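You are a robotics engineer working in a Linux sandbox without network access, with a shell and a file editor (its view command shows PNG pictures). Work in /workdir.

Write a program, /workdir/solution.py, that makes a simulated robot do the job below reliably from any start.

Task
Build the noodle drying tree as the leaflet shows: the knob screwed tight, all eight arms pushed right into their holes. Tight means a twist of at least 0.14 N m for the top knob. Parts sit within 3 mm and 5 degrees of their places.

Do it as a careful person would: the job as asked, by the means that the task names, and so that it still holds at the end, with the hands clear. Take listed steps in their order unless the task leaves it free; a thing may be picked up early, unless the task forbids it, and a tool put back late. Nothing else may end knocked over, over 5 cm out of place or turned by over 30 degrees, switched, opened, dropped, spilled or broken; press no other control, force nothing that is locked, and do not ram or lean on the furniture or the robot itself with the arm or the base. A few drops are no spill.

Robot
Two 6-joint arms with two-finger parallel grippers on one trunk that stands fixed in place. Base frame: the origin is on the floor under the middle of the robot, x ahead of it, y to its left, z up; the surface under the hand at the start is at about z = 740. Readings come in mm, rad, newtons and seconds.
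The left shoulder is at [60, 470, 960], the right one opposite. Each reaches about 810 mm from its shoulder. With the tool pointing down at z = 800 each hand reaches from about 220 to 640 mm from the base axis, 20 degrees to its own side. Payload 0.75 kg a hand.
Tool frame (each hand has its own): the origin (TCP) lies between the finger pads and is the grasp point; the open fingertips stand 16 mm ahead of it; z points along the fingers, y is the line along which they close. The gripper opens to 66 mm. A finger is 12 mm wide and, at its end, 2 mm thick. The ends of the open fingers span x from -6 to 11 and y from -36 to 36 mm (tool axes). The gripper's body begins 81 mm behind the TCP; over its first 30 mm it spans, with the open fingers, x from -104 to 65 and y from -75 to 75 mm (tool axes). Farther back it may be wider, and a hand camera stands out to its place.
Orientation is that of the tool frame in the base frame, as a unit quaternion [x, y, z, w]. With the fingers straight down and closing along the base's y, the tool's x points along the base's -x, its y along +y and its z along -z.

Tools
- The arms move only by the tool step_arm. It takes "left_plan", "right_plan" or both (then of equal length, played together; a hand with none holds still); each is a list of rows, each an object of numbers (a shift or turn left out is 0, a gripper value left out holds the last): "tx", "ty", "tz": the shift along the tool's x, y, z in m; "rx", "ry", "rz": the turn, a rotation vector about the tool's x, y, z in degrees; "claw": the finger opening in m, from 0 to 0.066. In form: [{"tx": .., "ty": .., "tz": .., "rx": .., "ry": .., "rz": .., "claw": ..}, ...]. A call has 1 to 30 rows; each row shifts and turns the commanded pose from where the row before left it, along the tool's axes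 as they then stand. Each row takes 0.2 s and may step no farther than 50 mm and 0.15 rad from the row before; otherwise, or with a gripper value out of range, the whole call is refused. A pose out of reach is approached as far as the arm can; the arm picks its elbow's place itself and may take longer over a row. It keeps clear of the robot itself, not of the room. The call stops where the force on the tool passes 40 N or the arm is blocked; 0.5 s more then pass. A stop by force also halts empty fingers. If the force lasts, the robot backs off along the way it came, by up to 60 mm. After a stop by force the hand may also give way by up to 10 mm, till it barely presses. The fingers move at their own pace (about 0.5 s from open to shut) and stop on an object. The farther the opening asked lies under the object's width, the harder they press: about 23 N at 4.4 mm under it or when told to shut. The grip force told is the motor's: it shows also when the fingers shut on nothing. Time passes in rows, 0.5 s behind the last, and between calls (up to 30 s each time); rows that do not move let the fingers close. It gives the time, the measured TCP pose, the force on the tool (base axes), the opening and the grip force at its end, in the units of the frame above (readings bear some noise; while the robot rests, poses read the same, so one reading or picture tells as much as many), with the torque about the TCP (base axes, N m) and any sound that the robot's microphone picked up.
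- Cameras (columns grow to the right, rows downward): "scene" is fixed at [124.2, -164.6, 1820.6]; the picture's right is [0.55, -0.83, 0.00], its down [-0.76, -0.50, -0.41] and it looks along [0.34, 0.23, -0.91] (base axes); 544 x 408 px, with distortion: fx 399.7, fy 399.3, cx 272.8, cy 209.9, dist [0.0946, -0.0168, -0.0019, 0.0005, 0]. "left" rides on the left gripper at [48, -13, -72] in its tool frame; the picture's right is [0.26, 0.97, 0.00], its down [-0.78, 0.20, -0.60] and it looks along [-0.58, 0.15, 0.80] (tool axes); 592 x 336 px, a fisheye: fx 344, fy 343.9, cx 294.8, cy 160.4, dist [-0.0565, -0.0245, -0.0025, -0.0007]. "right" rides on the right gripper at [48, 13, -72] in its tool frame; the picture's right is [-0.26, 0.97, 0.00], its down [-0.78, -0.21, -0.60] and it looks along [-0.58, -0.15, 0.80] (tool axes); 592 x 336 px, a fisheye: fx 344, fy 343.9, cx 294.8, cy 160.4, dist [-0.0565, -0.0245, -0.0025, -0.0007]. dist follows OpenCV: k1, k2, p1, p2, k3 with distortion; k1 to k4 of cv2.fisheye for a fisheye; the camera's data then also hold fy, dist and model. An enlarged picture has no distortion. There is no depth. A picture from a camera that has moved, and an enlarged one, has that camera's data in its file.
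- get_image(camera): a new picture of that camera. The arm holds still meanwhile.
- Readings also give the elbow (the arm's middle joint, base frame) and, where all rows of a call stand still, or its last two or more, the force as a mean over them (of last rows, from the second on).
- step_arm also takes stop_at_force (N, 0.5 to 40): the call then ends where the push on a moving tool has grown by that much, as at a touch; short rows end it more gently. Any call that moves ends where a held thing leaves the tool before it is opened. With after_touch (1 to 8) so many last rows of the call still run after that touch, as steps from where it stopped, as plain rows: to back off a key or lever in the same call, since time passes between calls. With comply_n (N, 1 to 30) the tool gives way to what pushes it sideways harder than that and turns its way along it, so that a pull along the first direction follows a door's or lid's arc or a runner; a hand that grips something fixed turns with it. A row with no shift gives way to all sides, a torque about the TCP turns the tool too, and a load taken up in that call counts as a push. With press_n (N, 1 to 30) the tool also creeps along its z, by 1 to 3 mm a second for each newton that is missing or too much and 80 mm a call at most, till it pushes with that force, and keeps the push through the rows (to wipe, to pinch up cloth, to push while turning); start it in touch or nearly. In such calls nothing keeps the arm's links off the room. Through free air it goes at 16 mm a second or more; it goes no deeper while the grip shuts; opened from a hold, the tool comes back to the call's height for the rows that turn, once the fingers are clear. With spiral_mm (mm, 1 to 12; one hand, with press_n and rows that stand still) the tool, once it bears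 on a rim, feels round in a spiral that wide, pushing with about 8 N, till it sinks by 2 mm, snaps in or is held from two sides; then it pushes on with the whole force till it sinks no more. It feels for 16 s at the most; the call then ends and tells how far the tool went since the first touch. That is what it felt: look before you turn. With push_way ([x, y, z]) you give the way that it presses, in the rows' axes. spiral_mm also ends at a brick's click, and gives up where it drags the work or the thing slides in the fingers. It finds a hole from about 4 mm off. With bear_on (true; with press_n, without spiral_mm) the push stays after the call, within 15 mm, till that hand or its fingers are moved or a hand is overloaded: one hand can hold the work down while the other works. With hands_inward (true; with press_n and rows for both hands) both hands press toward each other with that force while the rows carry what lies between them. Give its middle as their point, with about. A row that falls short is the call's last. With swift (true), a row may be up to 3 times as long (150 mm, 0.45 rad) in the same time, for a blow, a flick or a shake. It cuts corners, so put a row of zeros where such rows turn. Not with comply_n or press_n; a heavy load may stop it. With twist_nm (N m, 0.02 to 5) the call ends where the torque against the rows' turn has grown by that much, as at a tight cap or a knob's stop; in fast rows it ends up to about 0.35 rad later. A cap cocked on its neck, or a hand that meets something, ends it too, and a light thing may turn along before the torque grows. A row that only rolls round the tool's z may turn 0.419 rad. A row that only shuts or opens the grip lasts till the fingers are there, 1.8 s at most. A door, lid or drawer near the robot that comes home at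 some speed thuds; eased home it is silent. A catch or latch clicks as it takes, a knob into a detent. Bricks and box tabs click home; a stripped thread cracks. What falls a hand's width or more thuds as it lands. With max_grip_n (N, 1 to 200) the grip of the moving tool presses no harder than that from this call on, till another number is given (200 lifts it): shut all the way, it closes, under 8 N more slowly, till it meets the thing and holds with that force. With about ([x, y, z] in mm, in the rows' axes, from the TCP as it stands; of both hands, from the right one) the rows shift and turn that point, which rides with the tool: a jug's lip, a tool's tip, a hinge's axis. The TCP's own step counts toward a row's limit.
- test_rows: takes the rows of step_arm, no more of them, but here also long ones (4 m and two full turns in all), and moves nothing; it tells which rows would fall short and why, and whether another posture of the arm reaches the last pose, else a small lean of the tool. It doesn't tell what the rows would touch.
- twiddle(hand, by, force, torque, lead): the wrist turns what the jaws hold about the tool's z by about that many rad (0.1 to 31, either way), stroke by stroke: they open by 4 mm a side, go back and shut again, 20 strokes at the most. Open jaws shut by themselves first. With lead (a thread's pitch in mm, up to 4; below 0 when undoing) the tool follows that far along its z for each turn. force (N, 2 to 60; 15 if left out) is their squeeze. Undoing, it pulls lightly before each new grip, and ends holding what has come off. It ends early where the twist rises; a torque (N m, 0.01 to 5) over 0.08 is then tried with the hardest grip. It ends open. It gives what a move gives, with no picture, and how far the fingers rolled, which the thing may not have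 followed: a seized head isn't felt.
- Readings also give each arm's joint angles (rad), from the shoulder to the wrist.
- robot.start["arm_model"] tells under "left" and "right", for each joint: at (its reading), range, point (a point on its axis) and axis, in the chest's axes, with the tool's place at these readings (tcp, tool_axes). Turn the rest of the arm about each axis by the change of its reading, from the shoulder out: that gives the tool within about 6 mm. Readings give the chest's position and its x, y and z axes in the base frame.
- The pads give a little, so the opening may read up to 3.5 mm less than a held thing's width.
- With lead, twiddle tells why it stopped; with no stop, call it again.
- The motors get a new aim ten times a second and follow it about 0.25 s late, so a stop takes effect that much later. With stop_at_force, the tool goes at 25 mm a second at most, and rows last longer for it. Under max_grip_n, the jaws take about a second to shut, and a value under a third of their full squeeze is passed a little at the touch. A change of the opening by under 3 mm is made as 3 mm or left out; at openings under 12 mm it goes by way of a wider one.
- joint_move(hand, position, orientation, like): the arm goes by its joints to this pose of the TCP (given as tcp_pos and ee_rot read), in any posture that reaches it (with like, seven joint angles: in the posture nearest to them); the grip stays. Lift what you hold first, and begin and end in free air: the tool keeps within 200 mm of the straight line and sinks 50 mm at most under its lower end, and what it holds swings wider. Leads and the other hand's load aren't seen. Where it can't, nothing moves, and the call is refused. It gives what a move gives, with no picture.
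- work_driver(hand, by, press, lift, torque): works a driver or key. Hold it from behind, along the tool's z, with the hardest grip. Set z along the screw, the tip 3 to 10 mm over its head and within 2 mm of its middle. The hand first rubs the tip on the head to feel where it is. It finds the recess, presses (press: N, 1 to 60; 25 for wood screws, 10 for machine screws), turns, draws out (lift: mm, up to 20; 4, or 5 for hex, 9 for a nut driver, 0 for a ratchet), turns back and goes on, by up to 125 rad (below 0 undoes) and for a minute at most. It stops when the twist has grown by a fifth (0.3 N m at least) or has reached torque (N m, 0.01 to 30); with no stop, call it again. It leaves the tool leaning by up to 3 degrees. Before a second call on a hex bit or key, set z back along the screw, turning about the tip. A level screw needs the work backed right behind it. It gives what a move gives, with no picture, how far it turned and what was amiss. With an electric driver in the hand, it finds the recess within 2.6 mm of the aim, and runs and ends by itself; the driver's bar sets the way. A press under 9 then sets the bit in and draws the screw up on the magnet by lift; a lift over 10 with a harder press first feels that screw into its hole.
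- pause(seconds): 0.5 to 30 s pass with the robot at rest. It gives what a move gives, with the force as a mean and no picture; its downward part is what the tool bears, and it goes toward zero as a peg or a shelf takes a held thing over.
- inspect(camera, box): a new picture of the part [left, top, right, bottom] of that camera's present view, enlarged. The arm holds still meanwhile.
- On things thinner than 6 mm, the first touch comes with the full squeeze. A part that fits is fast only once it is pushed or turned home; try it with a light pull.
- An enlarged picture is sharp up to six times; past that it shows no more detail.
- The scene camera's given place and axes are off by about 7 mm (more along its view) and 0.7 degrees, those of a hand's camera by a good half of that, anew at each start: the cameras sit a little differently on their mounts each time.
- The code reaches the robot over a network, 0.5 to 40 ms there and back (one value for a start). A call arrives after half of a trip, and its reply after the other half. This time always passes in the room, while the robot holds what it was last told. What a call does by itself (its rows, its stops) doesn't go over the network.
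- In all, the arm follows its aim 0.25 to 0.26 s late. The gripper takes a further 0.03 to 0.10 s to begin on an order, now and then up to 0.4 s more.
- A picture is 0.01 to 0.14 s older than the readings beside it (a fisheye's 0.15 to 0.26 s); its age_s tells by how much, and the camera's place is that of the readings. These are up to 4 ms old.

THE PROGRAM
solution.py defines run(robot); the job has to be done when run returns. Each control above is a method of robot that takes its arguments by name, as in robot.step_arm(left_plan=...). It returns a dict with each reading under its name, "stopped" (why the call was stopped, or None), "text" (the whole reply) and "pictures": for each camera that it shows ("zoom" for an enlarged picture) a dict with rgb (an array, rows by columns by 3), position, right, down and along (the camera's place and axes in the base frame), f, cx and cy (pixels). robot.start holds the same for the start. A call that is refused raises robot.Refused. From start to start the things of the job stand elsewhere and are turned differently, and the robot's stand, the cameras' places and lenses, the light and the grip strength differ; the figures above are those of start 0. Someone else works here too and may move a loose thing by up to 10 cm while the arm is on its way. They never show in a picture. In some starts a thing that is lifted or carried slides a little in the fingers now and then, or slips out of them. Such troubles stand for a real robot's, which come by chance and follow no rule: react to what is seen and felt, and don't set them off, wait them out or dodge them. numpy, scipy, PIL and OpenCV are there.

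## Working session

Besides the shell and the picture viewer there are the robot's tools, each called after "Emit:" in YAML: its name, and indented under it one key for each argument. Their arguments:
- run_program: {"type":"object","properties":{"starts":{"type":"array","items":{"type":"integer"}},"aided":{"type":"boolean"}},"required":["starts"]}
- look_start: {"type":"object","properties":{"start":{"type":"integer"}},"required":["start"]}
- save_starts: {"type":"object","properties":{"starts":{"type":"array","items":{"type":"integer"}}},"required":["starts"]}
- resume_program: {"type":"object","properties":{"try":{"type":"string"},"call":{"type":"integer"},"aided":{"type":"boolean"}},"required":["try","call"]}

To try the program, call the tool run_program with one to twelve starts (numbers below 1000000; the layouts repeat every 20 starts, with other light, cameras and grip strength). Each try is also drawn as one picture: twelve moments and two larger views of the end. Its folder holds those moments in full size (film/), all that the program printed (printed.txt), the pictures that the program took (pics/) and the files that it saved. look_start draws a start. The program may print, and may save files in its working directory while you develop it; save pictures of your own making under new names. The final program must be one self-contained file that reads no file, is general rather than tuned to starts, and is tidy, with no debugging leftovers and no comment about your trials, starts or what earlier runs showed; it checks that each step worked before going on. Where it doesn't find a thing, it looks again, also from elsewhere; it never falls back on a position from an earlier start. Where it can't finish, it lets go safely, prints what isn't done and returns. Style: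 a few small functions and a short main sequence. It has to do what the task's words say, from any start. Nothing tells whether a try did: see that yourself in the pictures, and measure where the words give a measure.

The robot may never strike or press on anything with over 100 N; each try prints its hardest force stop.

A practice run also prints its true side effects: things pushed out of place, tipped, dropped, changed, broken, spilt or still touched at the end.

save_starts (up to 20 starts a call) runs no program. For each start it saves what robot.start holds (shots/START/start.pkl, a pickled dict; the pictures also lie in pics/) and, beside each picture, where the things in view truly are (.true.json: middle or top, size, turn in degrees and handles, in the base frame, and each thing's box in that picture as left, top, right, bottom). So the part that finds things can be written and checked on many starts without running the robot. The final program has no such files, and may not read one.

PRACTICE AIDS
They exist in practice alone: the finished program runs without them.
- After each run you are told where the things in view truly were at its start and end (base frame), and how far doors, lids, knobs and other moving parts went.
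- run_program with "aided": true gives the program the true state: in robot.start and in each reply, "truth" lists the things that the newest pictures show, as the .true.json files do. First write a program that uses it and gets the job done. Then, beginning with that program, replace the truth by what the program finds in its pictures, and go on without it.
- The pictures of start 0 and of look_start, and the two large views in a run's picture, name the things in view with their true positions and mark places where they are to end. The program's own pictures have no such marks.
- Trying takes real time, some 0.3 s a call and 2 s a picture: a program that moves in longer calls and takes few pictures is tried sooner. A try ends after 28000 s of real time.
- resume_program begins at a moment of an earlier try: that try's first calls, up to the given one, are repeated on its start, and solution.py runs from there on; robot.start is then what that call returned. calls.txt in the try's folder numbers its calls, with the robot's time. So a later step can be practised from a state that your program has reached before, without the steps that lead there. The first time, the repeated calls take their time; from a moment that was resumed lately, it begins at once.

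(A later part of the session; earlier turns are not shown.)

```bash
cd /workdir && ls && ls src dev && wc -l src/* && cat src/00* src/10_geometry.py src/20_parts.py
```

```text
bak
dev
pics
runs
shots
solution.py
src
start0
dev:
a0.py
build.sh
cal1.py
cal2.py
design.py
e1.py
e2.py
e3.py
e4.py
guard.py
hooks.py
lib.py
lib0.py
mont.py
t1.py
t2.py
t3.py
t4.py
t5.py
t6.py
v0.py
x1.py
x10.py
x11.py
x12.py
x13.py
x14.py
x2.py
x3.py
x4.py
x5.py
x6.py
x7.py
x7lib.py
x8.py
x9.py
xlib.py
y1.py

src:
10_geometry.py
20_parts.py
30_vision.py
40_arm.py
50_workshop.py
55_search.py
57_survey.py
60_handle.py
70_build.py
  240 src/10_geometry.py
   98 src/20_parts.py
  184 src/30_vision.py
  203 src/40_arm.py
  189 src/50_workshop.py
  166 src/55_search.py
   77 src/57_survey.py
  196 src/60_handle.py
  193 src/70_build.py
 1546 total
"""Builds the noodle drying tree with two arms.

The parts are found by fitting their outlines to the edges in the pictures. The arms
are calibrated on the same outlines. One hand then places each part while the other
hand's camera watches. Units: mm, rad and N, unless a name says degrees.
"""
import itertools
from contextlib import suppress
from functools import cached_property

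import cv2
import numpy as np
from scipy.spatial import ConvexHull
from scipy.spatial.transform import Rotation

TABLE = 740.0
UP = np.array([0.0, 0.0, 1.0])
DEG = np.pi / 180


class Trouble(Exception):
    """A step did not work out."""


class Hopeless(Exception):
    """Something cannot be done, however often it is tried."""


# ---------------------------------------------------------------- poses

def turn(v):
    return cv2.Rodrigues(np.asarray(v, float))[0]


def turn_of(R):
    return Rotation.from_matrix(R).as_rotvec()


def yawed(angle):
    return turn([0, 0, angle])


def pose(p=(0, 0, 0), R=None):
    T = np.eye(4)
    T[:3, 3] = p
    if R is not None:
        T[:3, :3] = R
    return T


def twist(x):
    return pose(x[:3], turn(x[3:6]))


def nudged(T, x):
    """T shifted by x[:3] and turned about its origin by x[3:], in base axes."""
    return pose(T[:3, 3] + x[:3], turn(x[3:6]) @ T[:3, :3])


def slid(T, x):
    """T shifted by x[:2] in the level and turned about the vertical by x[2]."""
    return nudged(T, [x[0], x[1], 0, 0, 0, x[2]])


def lifted(T, height):
    return pose(height * UP) @ T


def gap_to(A, B):
    return np.r_[B[:3, 3] - A[:3, 3], turn_of(B[:3, :3] @ A[:3, :3].T)]


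def inv(T):
    return pose(-T[:3, :3].T @ T[:3, 3], T[:3, :3].T)


def apply(T, points):
    return np.asarray(points, float) @ T[:3, :3].T + T[:3, 3]


def norm(v):
    return np.linalg.norm(v, axis=-1)


def unit(v):
    return v / np.linalg.norm(v, axis=-1, keepdims=True)


def bearing(v):
    return np.arctan2(v[1], v[0])


def wrap(angle, period=2 * np.pi):
    return (angle + period / 2) % period - period / 2


def pointing(azimuth, lean):
    """Tool axes with level jaws: fingers down, then raised by lean toward azimuth."""
    return yawed(azimuth) @ turn([0, np.pi - lean, 0])


def around(point, radius):
    return point + radius * np.r_[np.eye(3), -np.eye(3)]


def backed(T, distance):
    return T @ pose([0, 0, -distance])


def level_span(a, b):
    return norm((a - b)[..., :2])


def aligning(a, b):
    """The least turn that takes direction a to direction b."""
    axis = np.cross(a, b)
    return turn(axis / (norm(axis) + 1e-12) * np.arctan2(norm(axis), a @ b))


# ---------------------------------------------------------------- shapes

class Solid:
    """A convex body, as bounding planes and as points on its surface."""

    def __init__(self, corners):
        self.corners = np.array(corners, float)
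        self.hull = ConvexHull(self.corners)
        self.planes = np.unique(self.hull.equations.round(4), axis=0)
        self.middle = self.corners.mean(0)
        self.radius = norm(self.corners - self.middle).max()

    @cached_property
    def skin(self):
        points, step = [], max(5.0, self.radius / 12)
        for a, b, c in self.corners[self.hull.simplices]:
            n = int(max(norm(a - b), norm(b - c), norm(c - a)) / step) + 1
            points += [a + (b - a) * i / n + (c - a) * j / n for i in range(n + 1) for j in range(n + 1 - i)]
        points = np.vstack([self.corners, points])
        return points[np.unique(np.round(points / step), axis=0, return_index=True)[1]]

    def heights(self, points):
        return points @ self.planes[:, :3].T + self.planes[:, 3]

    def hides(self, eye, points):
        ways, middle = unit(points - eye), self.middle - eye
        if not len(points) or middle @ middle - np.max(ways @ middle, initial=0) ** 2 > self.radius ** 2:
            return np.zeros(len(points), bool)
        a, b = self.heights(points) + 0.1, self.heights(eye) + 0.1
        cut = a / (a - b + 1e-12)
        enters = np.where(a > 0, np.where(b > 0, 2, cut), 0).max(1)
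        return enters < np.where((a <= 0) & (b > 0), cut, 1).min(1)


class Shape:
    """Straight edges, rings and round walls that show in pictures, and solids that hide them."""

    def __init__(self, lines=(), rings=(), walls=(), solids=()):
        self.lines, self.rings, self.walls, self.solids = list(lines), list(rings), list(walls), list(solids)

    def __add__(self, other):
        return Shape(self.lines + other.lines, self.rings + other.rings,
                     self.walls + other.walls, self.solids + other.solids)

    def bulk(self):
        return Shape(solids=self.solids)

    @cached_property
    def corners(self):
        return np.vstack([solid.corners for solid in self.solids])

    @cached_property
    def skin(self):
        return np.vstack([solid.skin for solid in self.solids])

    def outline(self, eye, step):
        """Points on the edges as seen from eye, and the edges' directions there."""
        lines, limbs = list(self.lines), []
        for z0, r0, z1, r1 in self.walls:
            cosine = (r0 - (r0 - r1) / (z1 - z0) * (eye[2] - z0)) / (norm(eye[:2]) + 1e-9)
            limb = np.arccos(np.clip(cosine, -1, 1))
            if limbs and limbs[-1][0] == (z0, r0) and abs(limb - limbs[-1][1]) > 0.01:
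                arc = np.linspace(limbs[-1][1], limb, int(abs(limb - limbs[-1][1]) * 8) + 2)
                spans = [[(a, z0, r0), (b, z0, r0)] for a, b in zip(arc, arc[1:])]
            else:
                spans = []
            spans += [[(limb, z0, r0), (limb, z1, r1)]] * int(abs(cosine) < 1)
            lines += [[yawed(bearing(eye) + side * a) @ [r, 0, z] for a, z, r in span] for span in spans for side in (1, -1)]
            limbs.append(((z1, r1), limb))
        points, ways = [np.zeros((0, 3))], [np.zeros((0, 3))]
        for a, b in np.reshape(np.array(lines, float), (-1, 2, 3)):
            n = int(np.clip(norm(b - a) / step, 1, 250))
            points.append(a + (b - a) * (np.arange(n)[:, None] + 0.5) / n)
            ways.append(np.tile(unit(b - a), (n, 1)))
        for T, r in self.rings:
            a = np.linspace(0, 2 * np.pi, int(np.clip(2 * np.pi * r / step, 10, 250)), endpoint=False)
            points.append(apply(T, np.c_[r * np.cos(a), r * np.sin(a), 0 * a]))
            ways.append(np.c_[-np.sin(a), np.cos(a), 0 * a] @ T[:3, :3].T)
        return np.vstack(points), np.vstack(ways)

    def distance(self, points):
        """How near the points come to the solids; below zero inside, never overrated."""
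        least = 40.0
        for solid in self.solids:
            away = points - solid.middle
            near = points[np.einsum('ij,ij->i', away, away) < (solid.radius + max(least, 0)) ** 2]
            if len(near):
                least = min(least, solid.heights(near).max(1).min())
        return least


def box(xs, ys, zs):
    return Shape(solids=[Solid(list(itertools.product(xs, ys, zs)))])


def frame(width, depth, z):
    corners = np.array([[1, 1, 1], [-1, 1, 1], [-1, -1, 1], [1, -1, 1]]) * [width / 2, depth / 2, z]
    return Shape([(corners[i - 1], corners[i]) for i in range(4)])


def block(width, depth, z0, z1):
    low, high = frame(width, depth, z0), frame(width, depth, z1)
    uprights = Shape([(a[0], b[0]) for a, b in zip(low.lines, high.lines)])
    return low + high + uprights + box((-width / 2, width / 2), (-depth / 2, depth / 2), (z0, z1))


def rings(*levels):
    return Shape(rings=[(pose([0, 0, z]), r) for z, r in levels])


def turned(*profile):
    """A round body from its (z, radius) profile, without rims."""
    a = np.linspace(0, 2 * np.pi, 32, endpoint=False)
    corners = np.vstack([np.c_[r * np.cos(a), r * np.sin(a), z + 0 * a] for z, r in profile])
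    return Shape(walls=[p + q for p, q in zip(profile, profile[1:])], solids=[Solid(corners)])


def drum(height, radius):
    profile = (-height / 2, radius), (height / 2, radius)
    return turned(*profile) + rings(*profile)


# ---------------------------------------------------------------- the parts and the hand

def hole_pose(angle):
    """A side hole's mouth in its hub's frame, z pointing out."""
    return pose(R=yawed(angle)) @ pose([30, 0, 0], turn([0, np.pi / 2, 0]))


def hub(first_hole):
    holes = [(backed(hole_pose(first_hole + k * np.pi / 2), 0.05), 5.7) for k in range(4)]
    return drum(24, 30) + frame(14.4, 14.4, 12) + frame(14.4, 14.4, -12) + Shape(rings=holes)


def sleeve(height):
    return drum(height, 16) + rings((height / 2, 11), (-height / 2, 11))


FIRST_HOLE = {'dark hub': 0.0, 'red hub': np.pi / 4}
KNOB_PROFILE = (-14.5, 9.0), (-4.0, 14.7), (7.0, 14.7), (14.5, 8.0)
SHAPES = {
    'parts board': block(260, 290, -4, 4),
    'dowel board': block(200, 290, -4, 4),
    'base': block(150, 150, -8, 16) + block(146, 146, -16, -8).bulk() + frame(15.8, 15.8, 16),
    'post': block(14, 14, -114.5, 98.5) + turned((98.5, 2.8), (114, 2.8)),
    'long sleeve': sleeve(100),
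    'dark hub': hub(FIRST_HOLE['dark hub']),
    'short sleeve': sleeve(40),
    'red hub': hub(FIRST_HOLE['red hub']),
    'washer': drum(9, 20) + rings((4.5, 3.3), (-4.5, 3.3)),
    'knob': turned(*KNOB_PROFILE) + rings(KNOB_PROFILE[0], KNOB_PROFILE[-1], (-14.5, 3.3)),
    'dowel': turned((-70, 3.2), (-67.7, 4.5), (67.7, 4.5), (70, 3.2)) + rings((-70, 3.2), (70, 3.2)),
}
# The post's two cradles and the dowels' two rails stand on their boards.
SHAPES['parts board'] += box((-70, -60), (103, 127), (4, 18)) + box((60, 70), (103, 127), (4, 18))
SHAPES['dowel board'] += box((-47, -39), (-135, 135), (4, 17)) + box((39, 47), (-135, 135), (4, 17))


def finger(side):
    """One finger, y counted from its pad."""
    levels = (16, -1, 10, 2), (-36, -24, 29, 22), (-50, -32, 33, 25), (-58, -28, 28, 25), (-75, -23, 23, 25)
    return Shape(solids=[Solid([(x, side * y, z) for z, x0, x1, thick in levels for x in (x0, x1) for y in (0, thick)])])


def finger_edges(side):
    edges = [(-1.5, 0, 14.8), (-20.5, 5.3, -39.2)], [(-1.5, 0, 14.8), (9.5, 0, 14.8)], [(9.5, 2, 14.8), (15.6, 15.9, -16.9)]
    return Shape([np.array(edge) * [1, side, 1] for edge in edges])


FINGERS = {side: finger(side) for side in (1, -1)}
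FINGER_EDGES = {side: finger_edges(side) for side in (1, -1)}
PALM = {side: box((-27, 27), (-76, 76), (-106, -73)) + box((-38, 30), (-32, 32), (-230, -100))
        + box((-104, -42), (-24, 24), (-135, -86)) + box((42, 66), lens_housing, (-88, -66))
        for side, lens_housing in (('left', (-27, -3)), ('right', (3, 27)))}
FOREARM_SHAPE = box((-320, 25), (-35, 35), (-30, 30))


class Thing:
    """A part or board. T is its pose in the base frame, z along its axis; it rides on its carrier.

    One that is not sure has been seen from afar only.
    """

    def __init__(self, kind, T, sure=True):
        self.kind, self.shape, self.carrier, self.place, self.sure = kind, SHAPES[kind], None, T, sure

    @property
    def corners(self):
        return apply(self.T, self.shape.corners)

    @property
    def T(self):
        return self.carrier.T @ self.place if self.carrier else self.place

    @T.setter
    def T(self, T):
        self.place = inv(self.carrier.T) @ T if self.carrier else T

    @property
    def at(self):
        return self.T[:3, 3]

    @property
    def axis(self):
        return self.T[:3, 2]

    def ride_on(self, carrier):
        T = self.T
        self.carrier = carrier
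        self.T = T

    def level_out(self, within=np.pi):
        """Take the axis to be upright or level, if it is that nearly so."""
        exact = unit(self.axis * (UP if abs(self.axis[2]) > 0.7 else 1 - UP))
        if exact @ self.axis > np.cos(within):
            self.T = pose(self.at, aligning(self.axis, exact) @ self.T[:3, :3])

    def rides_on(self, carrier):
        return self.carrier is carrier or (isinstance(self.carrier, Thing) and self.carrier.rides_on(carrier))cat: 'src/00*': No such file or directory
```

```bash
cd /workdir && cat src/30_vision.py src/40_arm.py
```

```text
# ---------------------------------------------------------------- pictures

LAB_WEIGHTS = np.float32([1, 1.5, 1.5])


class Lens:
    def __init__(self, picture):
        self.size = np.array(picture['rgb'].shape[1::-1])
        self.f = np.array([picture['f'], picture.get('fy', picture['f'])])
        self.c = np.array([picture['cx'], picture['cy']])
        self.model, self.dist = picture.get('model'), picture.get('dist')
        axes = np.column_stack([picture['right'], picture['down'], picture['along']])
        self.told = pose(picture['position'], Rotation.from_matrix(axes).as_matrix())

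    def pixels(self, points):
        """Where points given in the camera's frame show."""
        x = points[..., :2] / np.maximum(points[..., 2:], 1e-3)
        r2, k = np.sum(x * x, -1, keepdims=True) + 1e-12, self.dist
        if self.model == 'fisheye':
            t = np.minimum(np.arctan(np.sqrt(r2)), 1.25)
            x = x * t * np.polyval([k[3], k[2], k[1], k[0], 1], t * t) / np.sqrt(r2)
        return x * self.f + self.c

    def shows(self, pixels, margin=3):
        return np.all((pixels > margin) & (pixels < self.size - 1 - margin), -1)

    def window(self, points):
        """The box to enlarge for a look at points given in the camera's frame."""
        pixels = self.pixels(points)
        low, high = pixels.min(0), pixels.max(0)
        half = max((high - low).max() / 2, self.size[0] / 12)
        middle = np.clip((low + high) / 2, 12, self.size - 12)
        return [int(v) for v in np.r_[np.maximum(middle - half, 0), np.minimum(middle + half, self.size)]]


class View(Lens):
    """A picture; T is the best guess of its camera's pose, screens are the robot's parts in it."""

    def __init__(self, picture, T=None, screens=()):
        super().__init__(picture)
        self.picture, self.screens = picture, list(screens)
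        self.T = self.told if T is None else T

    @cached_property
    def lab(self):
        lab = cv2.cvtColor(self.picture['rgb'].astype(np.float32) / 255, cv2.COLOR_RGB2Lab)
        return cv2.GaussianBlur(lab * LAB_WEIGHTS, (0, 0), 0.8)

    def shrunk(self, factor, hidden=()):
        """A coarser copy, with the shapes at the hidden poses (base frame) as further screens."""
        size = np.round(self.size / (factor if factor > 1.2 else 1)).astype(int)
        f, c = self.f * size / self.size, (self.c + 0.5) * size / self.size - 0.5
        rgb = cv2.resize(self.picture['rgb'], size, interpolation=cv2.INTER_AREA)
        return View(dict(self.picture, rgb=rgb, f=f[0], fy=f[1], cx=c[0], cy=c[1]), self.T,
                    self.screens + [(shape, inv(self.T) @ T) for shape, T in hidden])

    def pixels_of(self, points):
        return self.pixels(apply(inv(self.T), points))

    @cached_property
    def clear(self):
        """1 where no screen blocks the view, else 0."""
        clear = np.pad(np.ones(self.size[::-1] - 4, np.float32), 2)
        for shape, M in self.screens:
            for solid in shape.solids:
                points = apply(M, solid.skin)
                pixels = self.pixels(points[points[:, 2] > 15])
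                if len(pixels):
                    cv2.fillConvexPoly(clear, cv2.convexHull(np.int32(pixels)), 0)
        return clear

    def outline(self, shape, M, others=(), step=4.0):
        """The visible edge points of a shape at M (camera frame), their pixels and normals."""
        eye = inv(M)[:3, 3]
        points, ways = shape.outline(eye, step * max(norm(eye), 70) / self.f[0])
        seen = apply(M, points)
        keep = (seen[:, 2] > 15) & self.shows(self.pixels(seen))
        for other, N in [(shape, M), *others, *(self.screens if shape.solids else ())]:
            if other.solids and keep.any():
                N = inv(N)
                for solid in other.solids:
                    keep[keep] = ~solid.hides(N[:3, 3], apply(N, seen[keep]))
        pixels = self.pixels(seen[keep])
        along = unit(self.pixels(seen[keep] + 0.1 * ways[keep] @ M[:3, :3].T) - pixels + 1e-9)
        return points[keep], pixels, along[:, ::-1] * [1, -1]

    def edges_near(self, pixels, normals, reach):
        """The four strongest edges across each outline point: their offsets and how sure they are."""
        steps = np.arange(-np.ceil(reach) - 2, np.ceil(reach) + 3)
        line = pixels[:, None] + normals[:, None] * steps[:, None]
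        along = normals[:, None, ::-1] * [1, -1]
        profile = sum(cv2.remap(self.lab, np.float32(line + side * along), None, cv2.INTER_LINEAR,
                                borderMode=cv2.BORDER_REPLICATE) for side in (-1.5, 0, 1.5)) / 3
        slope = norm(profile[:, 2:] - profile[:, :-2]) / 2
        a, b, c = slope[:, :-2], slope[:, 1:-1], slope[:, 2:]
        peaks = np.where((b >= a) & (b > c), b, 0)
        offsets = steps[2:-2] + np.clip(0.5 * (a - c) / np.minimum(a - 2 * b + c, -1e-6), -0.5, 0.5)
        best = np.argsort(-peaks, 1)[:, :4]
        peaks = np.take_along_axis(peaks, best, 1)
        sure = peaks ** 2 / (peaks ** 2 + 1.2 ** 2) * np.sqrt(peaks / (peaks[:, :1] + 1e-6))
        return np.take_along_axis(offsets, best, 1), sure


class Plan:
    """Views laid flat on the level z and averaged: the colours, and the edges by their direction."""

    def __init__(self, views, low, high, z, grain, hidden=()):
        x, y = np.meshgrid(np.arange(low[0], high[0], grain), np.arange(low[1], high[1], grain))
        self.grain, self.points = grain, np.stack([x, y, z + 0 * x], -1)
        self.colours, self.edges, self.cover = 0, 0, 0
        for view in views:
            view = view.shrunk(grain * view.f[0] / norm(self.points.mean((0, 1)) - view.T[:3, 3]), hidden)
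            seen = apply(inv(view.T), self.points)
            pixels = np.float32(view.pixels(seen))
            lab = cv2.remap(view.lab, pixels, None, cv2.INTER_LINEAR)
            clear = cv2.erode(cv2.remap(view.clear, pixels, None, cv2.INTER_NEAREST), None) * (seen[..., 2] > 0.5 * norm(seen))
            weight = np.float32(clear * (view.T[2, 3] - z) ** 2 / norm(seen) ** 3 * 400)
            gx, gy = (cv2.Sobel(lab, cv2.CV_32F, *d) / 8 for d in ((1, 0), (0, 1)))
            xx, xy, yy = ((a * b).sum(2) for a, b in ((gx, gx), (gx, gy), (gy, gy)))
            sure, angle = weight * (xx + yy) / (xx + yy + 6), 0.5 * np.arctan2(2 * xy, xx - yy)
            self.edges += np.array([sure * np.cos(angle - np.float32(k * np.pi / 12)) ** 12 for k in range(12)])
            self.colours += lab * weight[..., None]
            self.cover += weight
        self.colours /= self.cover[..., None] + 1e-6
        self.edges = np.array([cv2.GaussianBlur(edges / (self.cover + 0.1), (0, 0), 0.8) for edges in self.edges])

    def redness(self):
        rgb = cv2.cvtColor(self.colours / LAB_WEIGHTS, cv2.COLOR_Lab2RGB) + 0.02
        return np.log(rgb[..., 0] / rgb[..., 1])

    def reddening(self, most):
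        """For 24 directions: how surely the colour grows redder that way, up to a redness of most."""
        gx, gy = (cv2.Sobel(self.redness().clip(max=most), cv2.CV_32F, *d) / 8 for d in ((1, 0), (0, 1)))
        scale = cv2.erode(np.float32(self.cover > 0.05), None) / np.sqrt(gx ** 2 + gy ** 2 + 0.03 ** 2)
        return np.array([scale * (gx * np.cos(a) + gy * np.sin(a)) for a in np.arange(24) * np.pi / 12])

    def scores(self, edges, points, ways):
        """For each place, how well the edges bear out an outline that is set down there."""
        steps = np.round(points[:, :2] / self.grain).astype(int)
        kinds = np.round(bearing(ways.T) / np.pi * 12 + 6).astype(int) % len(edges)
        rim, (rows, columns) = np.abs(steps).max(), self.cover.shape
        edges = np.pad(edges, [(0, 0), (rim, rim), (rim, rim)])
        return sum(edges[k, v:v + rows, u:u + columns] for k, (u, v) in zip(kinds, steps + rim)) / len(points)


def fit(pairs, model, spread, reaches, x=None):
    """Fit parameters x, each known beforehand to its spread, so that outlines lie on edges.

    pairs holds (view, shape), and model(x) gives each shape's pose in its view's frame.
    Returns x and, for each pair, the share of its outline that found an edge and the outline's length.
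    """
    spread = np.asarray(spread, float)
    x = np.zeros(len(spread)) if x is None else np.array(x, float)
    found, count = np.zeros(len(pairs)), np.zeros(len(pairs))
    for reach in reaches:
        poses, seen = model(x), []
        for i, (view, shape) in enumerate(pairs):
            others = [(s, N) for k, ((v, s), N) in enumerate(zip(pairs, poses)) if v is view and k != i and shape.solids]
            points, pixels, normals = view.outline(shape, poses[i], others)
            if len(points):
                seen.append((i, points, pixels, normals, *view.edges_near(pixels, normals, reach)))
        if not seen:
            break
        offsets, sure = (np.vstack([s[k] for s in seen]) for k in (4, 5))
        slopes = []
        for step in np.diag(spread) * 1e-4:
            moved = model(x + step) if step.max() > 1e-9 else poses
            slopes.append(np.concatenate([
                np.zeros(len(points)) if np.array_equal(moved[i], poses[i])
                else np.sum((pairs[i][0].pixels(apply(moved[i], points)) - pixels) * normals, 1) * 1e4
                for i, points, pixels, normals, _, _ in seen]))
        J, start = np.transpose(slopes), x
        for width in reach * np.array([0.6, 0.5, 0.4, 0.35, 0.3, 0.3]):
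            miss = offsets - (J @ ((x - start) / spread))[:, None]
            likely = sure * np.exp(-0.5 * (miss / width) ** 2)
            weight = likely / (likely.sum(1, keepdims=True) + 0.15) / (2 * width ** 2)
            x = x + spread * np.linalg.solve((J.T * weight.sum(1)) @ J + np.eye(len(x)),
                                             J.T @ (weight * miss).sum(1) - x / spread)
        owner = np.concatenate([np.full(len(s[1]), s[0]) for s in seen])
        count = np.bincount(owner, minlength=len(pairs))
        found = np.bincount(owner, likely.max(1), len(pairs)) / np.maximum(count, 1)
    return x, found, count


# ---------------------------------------------------------------- the arms

UPPER_ARM, FOREARM, HAND, ELBOW_BEND = 305.8, 300.0, 199.7, 0.1963
TOOL_AXES = turn([0, np.pi / 2, 0])
# How far a joint's command has to lead it against friction, for a falling and a rising angle.
LEAD = np.array([[-0.18, -1.6, -0.6, -0.2, -0.25, -0.18], [0.15, 0.1, 0.2, 0.2, 0.15, 0.18]]) * DEG
LEAST_MOVE = np.array([0.04, 0.04, 0.05, 0.15, 0.1, 0.2]) * DEG
ROW_KEYS = 'tx', 'ty', 'tz', 'rx', 'ry', 'rz'
OPEN = 66.0


def strain(q):
    """How awkward a posture is: near full stretch, near a straight wrist, or twisted."""
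    return 0.15 / max(q[2] - 0.2, 0.01) + 0.15 / max(abs(q[4]) - 0.12, 0.01) + 0.15 * (q[3] ** 2 + 0.5 * q[5] ** 2)


class Arm:
    """One arm. Calibration sets the offsets of its joints, its shoulder's mount and its camera's."""

    def __init__(self, robot, side, readings):
        self.robot, self.side, self.readings = robot, side, readings
        self.sign = 1 if side == 'left' else -1
        self.mirror = np.array([self.sign, 1, 1, self.sign, 1, self.sign])
        model = readings['arm_model'][side]
        self.used = [j for j, (low, high) in enumerate(model['range']) if high > low]
        self.limits = np.array(model['range'])[self.used].T
        self.shoulder = np.round(np.add(readings['chest position'], model['point'][1]))
        self.rest = np.array([-0.7 * self.sign, -0.5, 2.2, 0.0, 1.2, 0.0])
        self.offset, self.mount = np.zeros(6), pose(self.shoulder)
        self.picture = readings['pictures'][side]
        self.camera = self.told_camera = inv(self.told) @ Lens(self.picture).told
        self.forget_aim()

    def forget_aim(self):
        """After a stop, the robot goes on from where the arm stands."""
        self.lead, self.command = LEAD.copy(), self.angles(self.told)

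    def reading(self, name):
        return np.array(self.readings[f'{self.side}_{name}'])

    def angles(self, told):
        """The motors' angles, refined by a told tool pose. The right arm's are mirrored."""
        read = self.reading('joint angles')[self.used] * self.mirror
        fine = min(self.postures(self.mount @ pose(-self.shoulder) @ told), key=lambda q: norm(q - read), default=read)
        return fine if norm(fine - read) < 0.1 else read

    @property
    def told(self):
        return pose(self.reading('tcp_pos'), Rotation.from_quat(self.reading('ee_rot')).as_matrix())

    @property
    def q(self):
        return self.angles(self.told) + self.offset

    @property
    def T(self):
        return self.forward(self.q)

    @property
    def gap(self):
        return float(self.reading('finger_gap'))

    def forearm(self, q):
        """The forearm's pose at the wrist, x along it."""
        waist, upper = yawed(-q[0]), q[1] + ELBOW_BEND
        axes = waist @ turn([0, q[1] + q[2] - np.pi / 2, 0])
        return self.mount @ pose(UPPER_ARM * waist @ [np.sin(upper), 0, np.cos(upper)] + FOREARM * axes[:, 0], axes)

    def forward(self, q):
        wrist = turn([-q[3], 0, 0]) @ turn([0, q[4], 0]) @ turn([-q[5], 0, 0])
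        return self.forearm(q) @ pose(HAND * wrist[:, 0], wrist @ TOOL_AXES)

    def postures(self, T):
        """The two postures that put the tool at T, or none."""
        w = (T[:3, 3] - HAND * T[:3, 2] - self.mount[:3, 3]) @ self.mount[:3, :3]
        span = norm(w)
        if not 120 < span < UPPER_ARM + FOREARM - 3:
            return []
        at_shoulder = np.arccos((UPPER_ARM ** 2 + span ** 2 - FOREARM ** 2) / (2 * UPPER_ARM * span))
        at_elbow = np.arccos((UPPER_ARM ** 2 + FOREARM ** 2 - span ** 2) / (2 * UPPER_ARM * FOREARM))
        q = [-bearing(w), np.arccos(w[2] / span) - at_shoulder - ELBOW_BEND, np.pi - at_elbow + ELBOW_BEND]
        M = self.forearm(q)[:3, :3].T @ T[:3, :3] @ TOOL_AXES.T
        return [np.array(q + [-np.arctan2(s * M[1, 0], -s * M[2, 0]), s * np.arccos(np.clip(M[0, 0], -1, 1)),
                              -np.arctan2(s * M[0, 1], s * M[0, 2])]) for s in (1, -1)]

    def solve(self, T, near=None):
        """The posture for T within the joints' ranges: the easiest one, or that nearest to near."""
        low, high = self.limits + self.offset + [[0.06], [-0.06]]
        return min((q for q in self.postures(T) if np.all((q > low) & (q < high))),
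                   key=lambda q: strain(q) if near is None else norm(q - near), default=None)

    def viewing(self, point, azimuth, dip, distance, roll):
        """The posture in which the camera looks at a point, in that azimuth and that steeply down."""
        along = yawed(azimuth) @ [np.cos(dip), 0, -np.sin(dip)]
        R = turn(roll * along) @ pointing(azimuth, np.pi / 2 - dip) @ aligning(self.camera[:3, 2], UP)
        return self.solve(pose(point - distance * along - R @ self.camera[:3, 3], R))

    def straight(self, q, T, step):
        """The postures on a straight line from posture q to the tool pose T, or None."""
        start, path = self.forward(q), [q]
        gap = gap_to(start, T)
        count = int(max(norm(gap[:3]), 300 * norm(gap[3:])) / step) + 1
        for k in range(1, count + 1):
            path.append(self.solve(nudged(start, gap * k / count), path[-1]))
            if path[-1] is None or abs(path[-1][4]) < 0.1 or np.abs(path[-1] - path[-2]).max() > 0.25 + step / 60:
                return None
        return path[1:]

    def body(self, q, gap):
        """The arm's shapes and their poses."""
        T = self.forward(q)
        fingers = [(FINGERS[side], T @ pose([0, side * gap / 2, 0])) for side in (1, -1)]
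        return fingers + [(PALM[self.side], T), (FOREARM_SHAPE, self.forearm(q))]

    def call(self, name, **options):
        reply = getattr(self.robot, name)(**options)
        self.readings.update(reply)
        return reply

    def rows_to(self, command):
        before, self.command = self.command, command
        for count in itertools.count(1):
            poses = [self.forward(before + (command - before) * k / count) for k in range(count + 1)]
            steps = [inv(A) @ B for A, B in zip(poses, poses[1:])]
            steps = np.array([np.r_[D[:3, 3] / 1000, turn_of(D[:3, :3]) / DEG] for D in steps])
            if norm(steps[:, :3]).max() < 0.049 and norm(steps[:, 3:]).max() < 8.4:
                return [dict(zip(ROW_KEYS, map(float, step))) for step in steps]

    def play(self, rows, **options):
        for k in range(0, len(rows), 30):
            reply = self.call('step_arm', **{f'{self.side}_plan': rows[k:k + 30]}, **options)
            if reply['stopped'] or 'out of reach' in reply['text']:
                self.forget_aim()
                raise Trouble(f"the {self.side} arm fell short: {reply['stopped'] or 'out of reach'}")

    def swing(self, q):
        """Go by the joints, which also gets past a straight wrist."""
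        command, like = q - self.offset + self.lead.mean(0), np.zeros(7)
        T, like[self.used] = pose(self.shoulder) @ inv(self.mount) @ self.forward(command), command * self.mirror
        try:
            reply = self.call('joint_move', hand=self.side, position=T[:3, 3].tolist(), like=like.tolist(),
                              orientation=Rotation.from_matrix(T[:3, :3]).as_quat().tolist())
        except self.robot.Refused as refusal:
            raise Trouble(f'the {self.side} arm cannot swing: {refusal}')
        self.command = command
        if reply['stopped']:
            self.forget_aim()
            raise Trouble(f"the {self.side} arm fell short: {reply['stopped']}")

    def follow(self, path, learn=1.0):
        """Run through postures, leading each joint by its friction. In free air, learn that lead from the miss."""
        rows, start, joints = [], self.q, np.arange(6)
        moving = np.abs(np.array(path) - start).max(0) > LEAST_MOVE
        for before, q in zip([start, *path], path):
            rising = (q > before).astype(int)
            lead = np.where(moving, self.lead[rising, joints], self.lead.mean(0))
            for aim in [q] if rows else [before, q]:
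                rows += self.rows_to(aim - self.offset + lead)
        self.play(rows + [{}])
        short = learn * moving * np.clip(path[-1] - self.q, -0.008, 0.008)
        if norm(path[-1] - start) > 0.3:
            self.lead += short
        else:
            self.lead[rising, joints] += short
        self.lead = np.clip(self.lead, LEAD - 1.5 * DEG, LEAD + 1.5 * DEG)

    def glide(self, T, step=12.0, learn=1.0):
        path = self.straight(self.q, T, step)
        if path is None:
            raise Trouble(f'out of reach for the {self.side} arm')
        self.follow(path, learn)

    def creep(self, T, step=2.5):
        """Run up to T in short glides, each making up for the miss of the one before."""
        start, gap = self.T, gap_to(self.T, T)
        count = int(norm(gap[:3]) / step) + 1
        for k in range(1, count + 1):
            self.glide(nudged(start, gap * k / count), 1.0, 0.6)

    def settle(self, T, within=0.7, tries=5):
        for _ in range(tries):
            miss = gap_to(self.T, T)
            if max(norm(miss[:3]), 60 * norm(miss[3:])) < within:
                break
            self.glide(T)

    def relax(self):
        """Aim between the leads, where friction holds the arm still."""
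        self.play(self.rows_to(self.q - self.offset + self.lead.mean(0)))

    def roll(self, to, step=0.4, **options):
        """Turn the last joint alone. Returns why it was stopped, if it was."""
        count = int(abs(to - self.command[5]) / step) + 1
        rows = [{'rz': float((self.command[5] - to) / count / DEG)}] * count
        stopped = self.call('step_arm', **{f'{self.side}_plan': rows}, **options)['stopped']
        self.command = np.r_[self.command[:5], to]
        if stopped:
            self.forget_aim()
        return stopped

    def set_gap(self, gap):
        self.play([{'claw': float(np.clip(gap, 0, OPEN)) / 1000}, {}])
```

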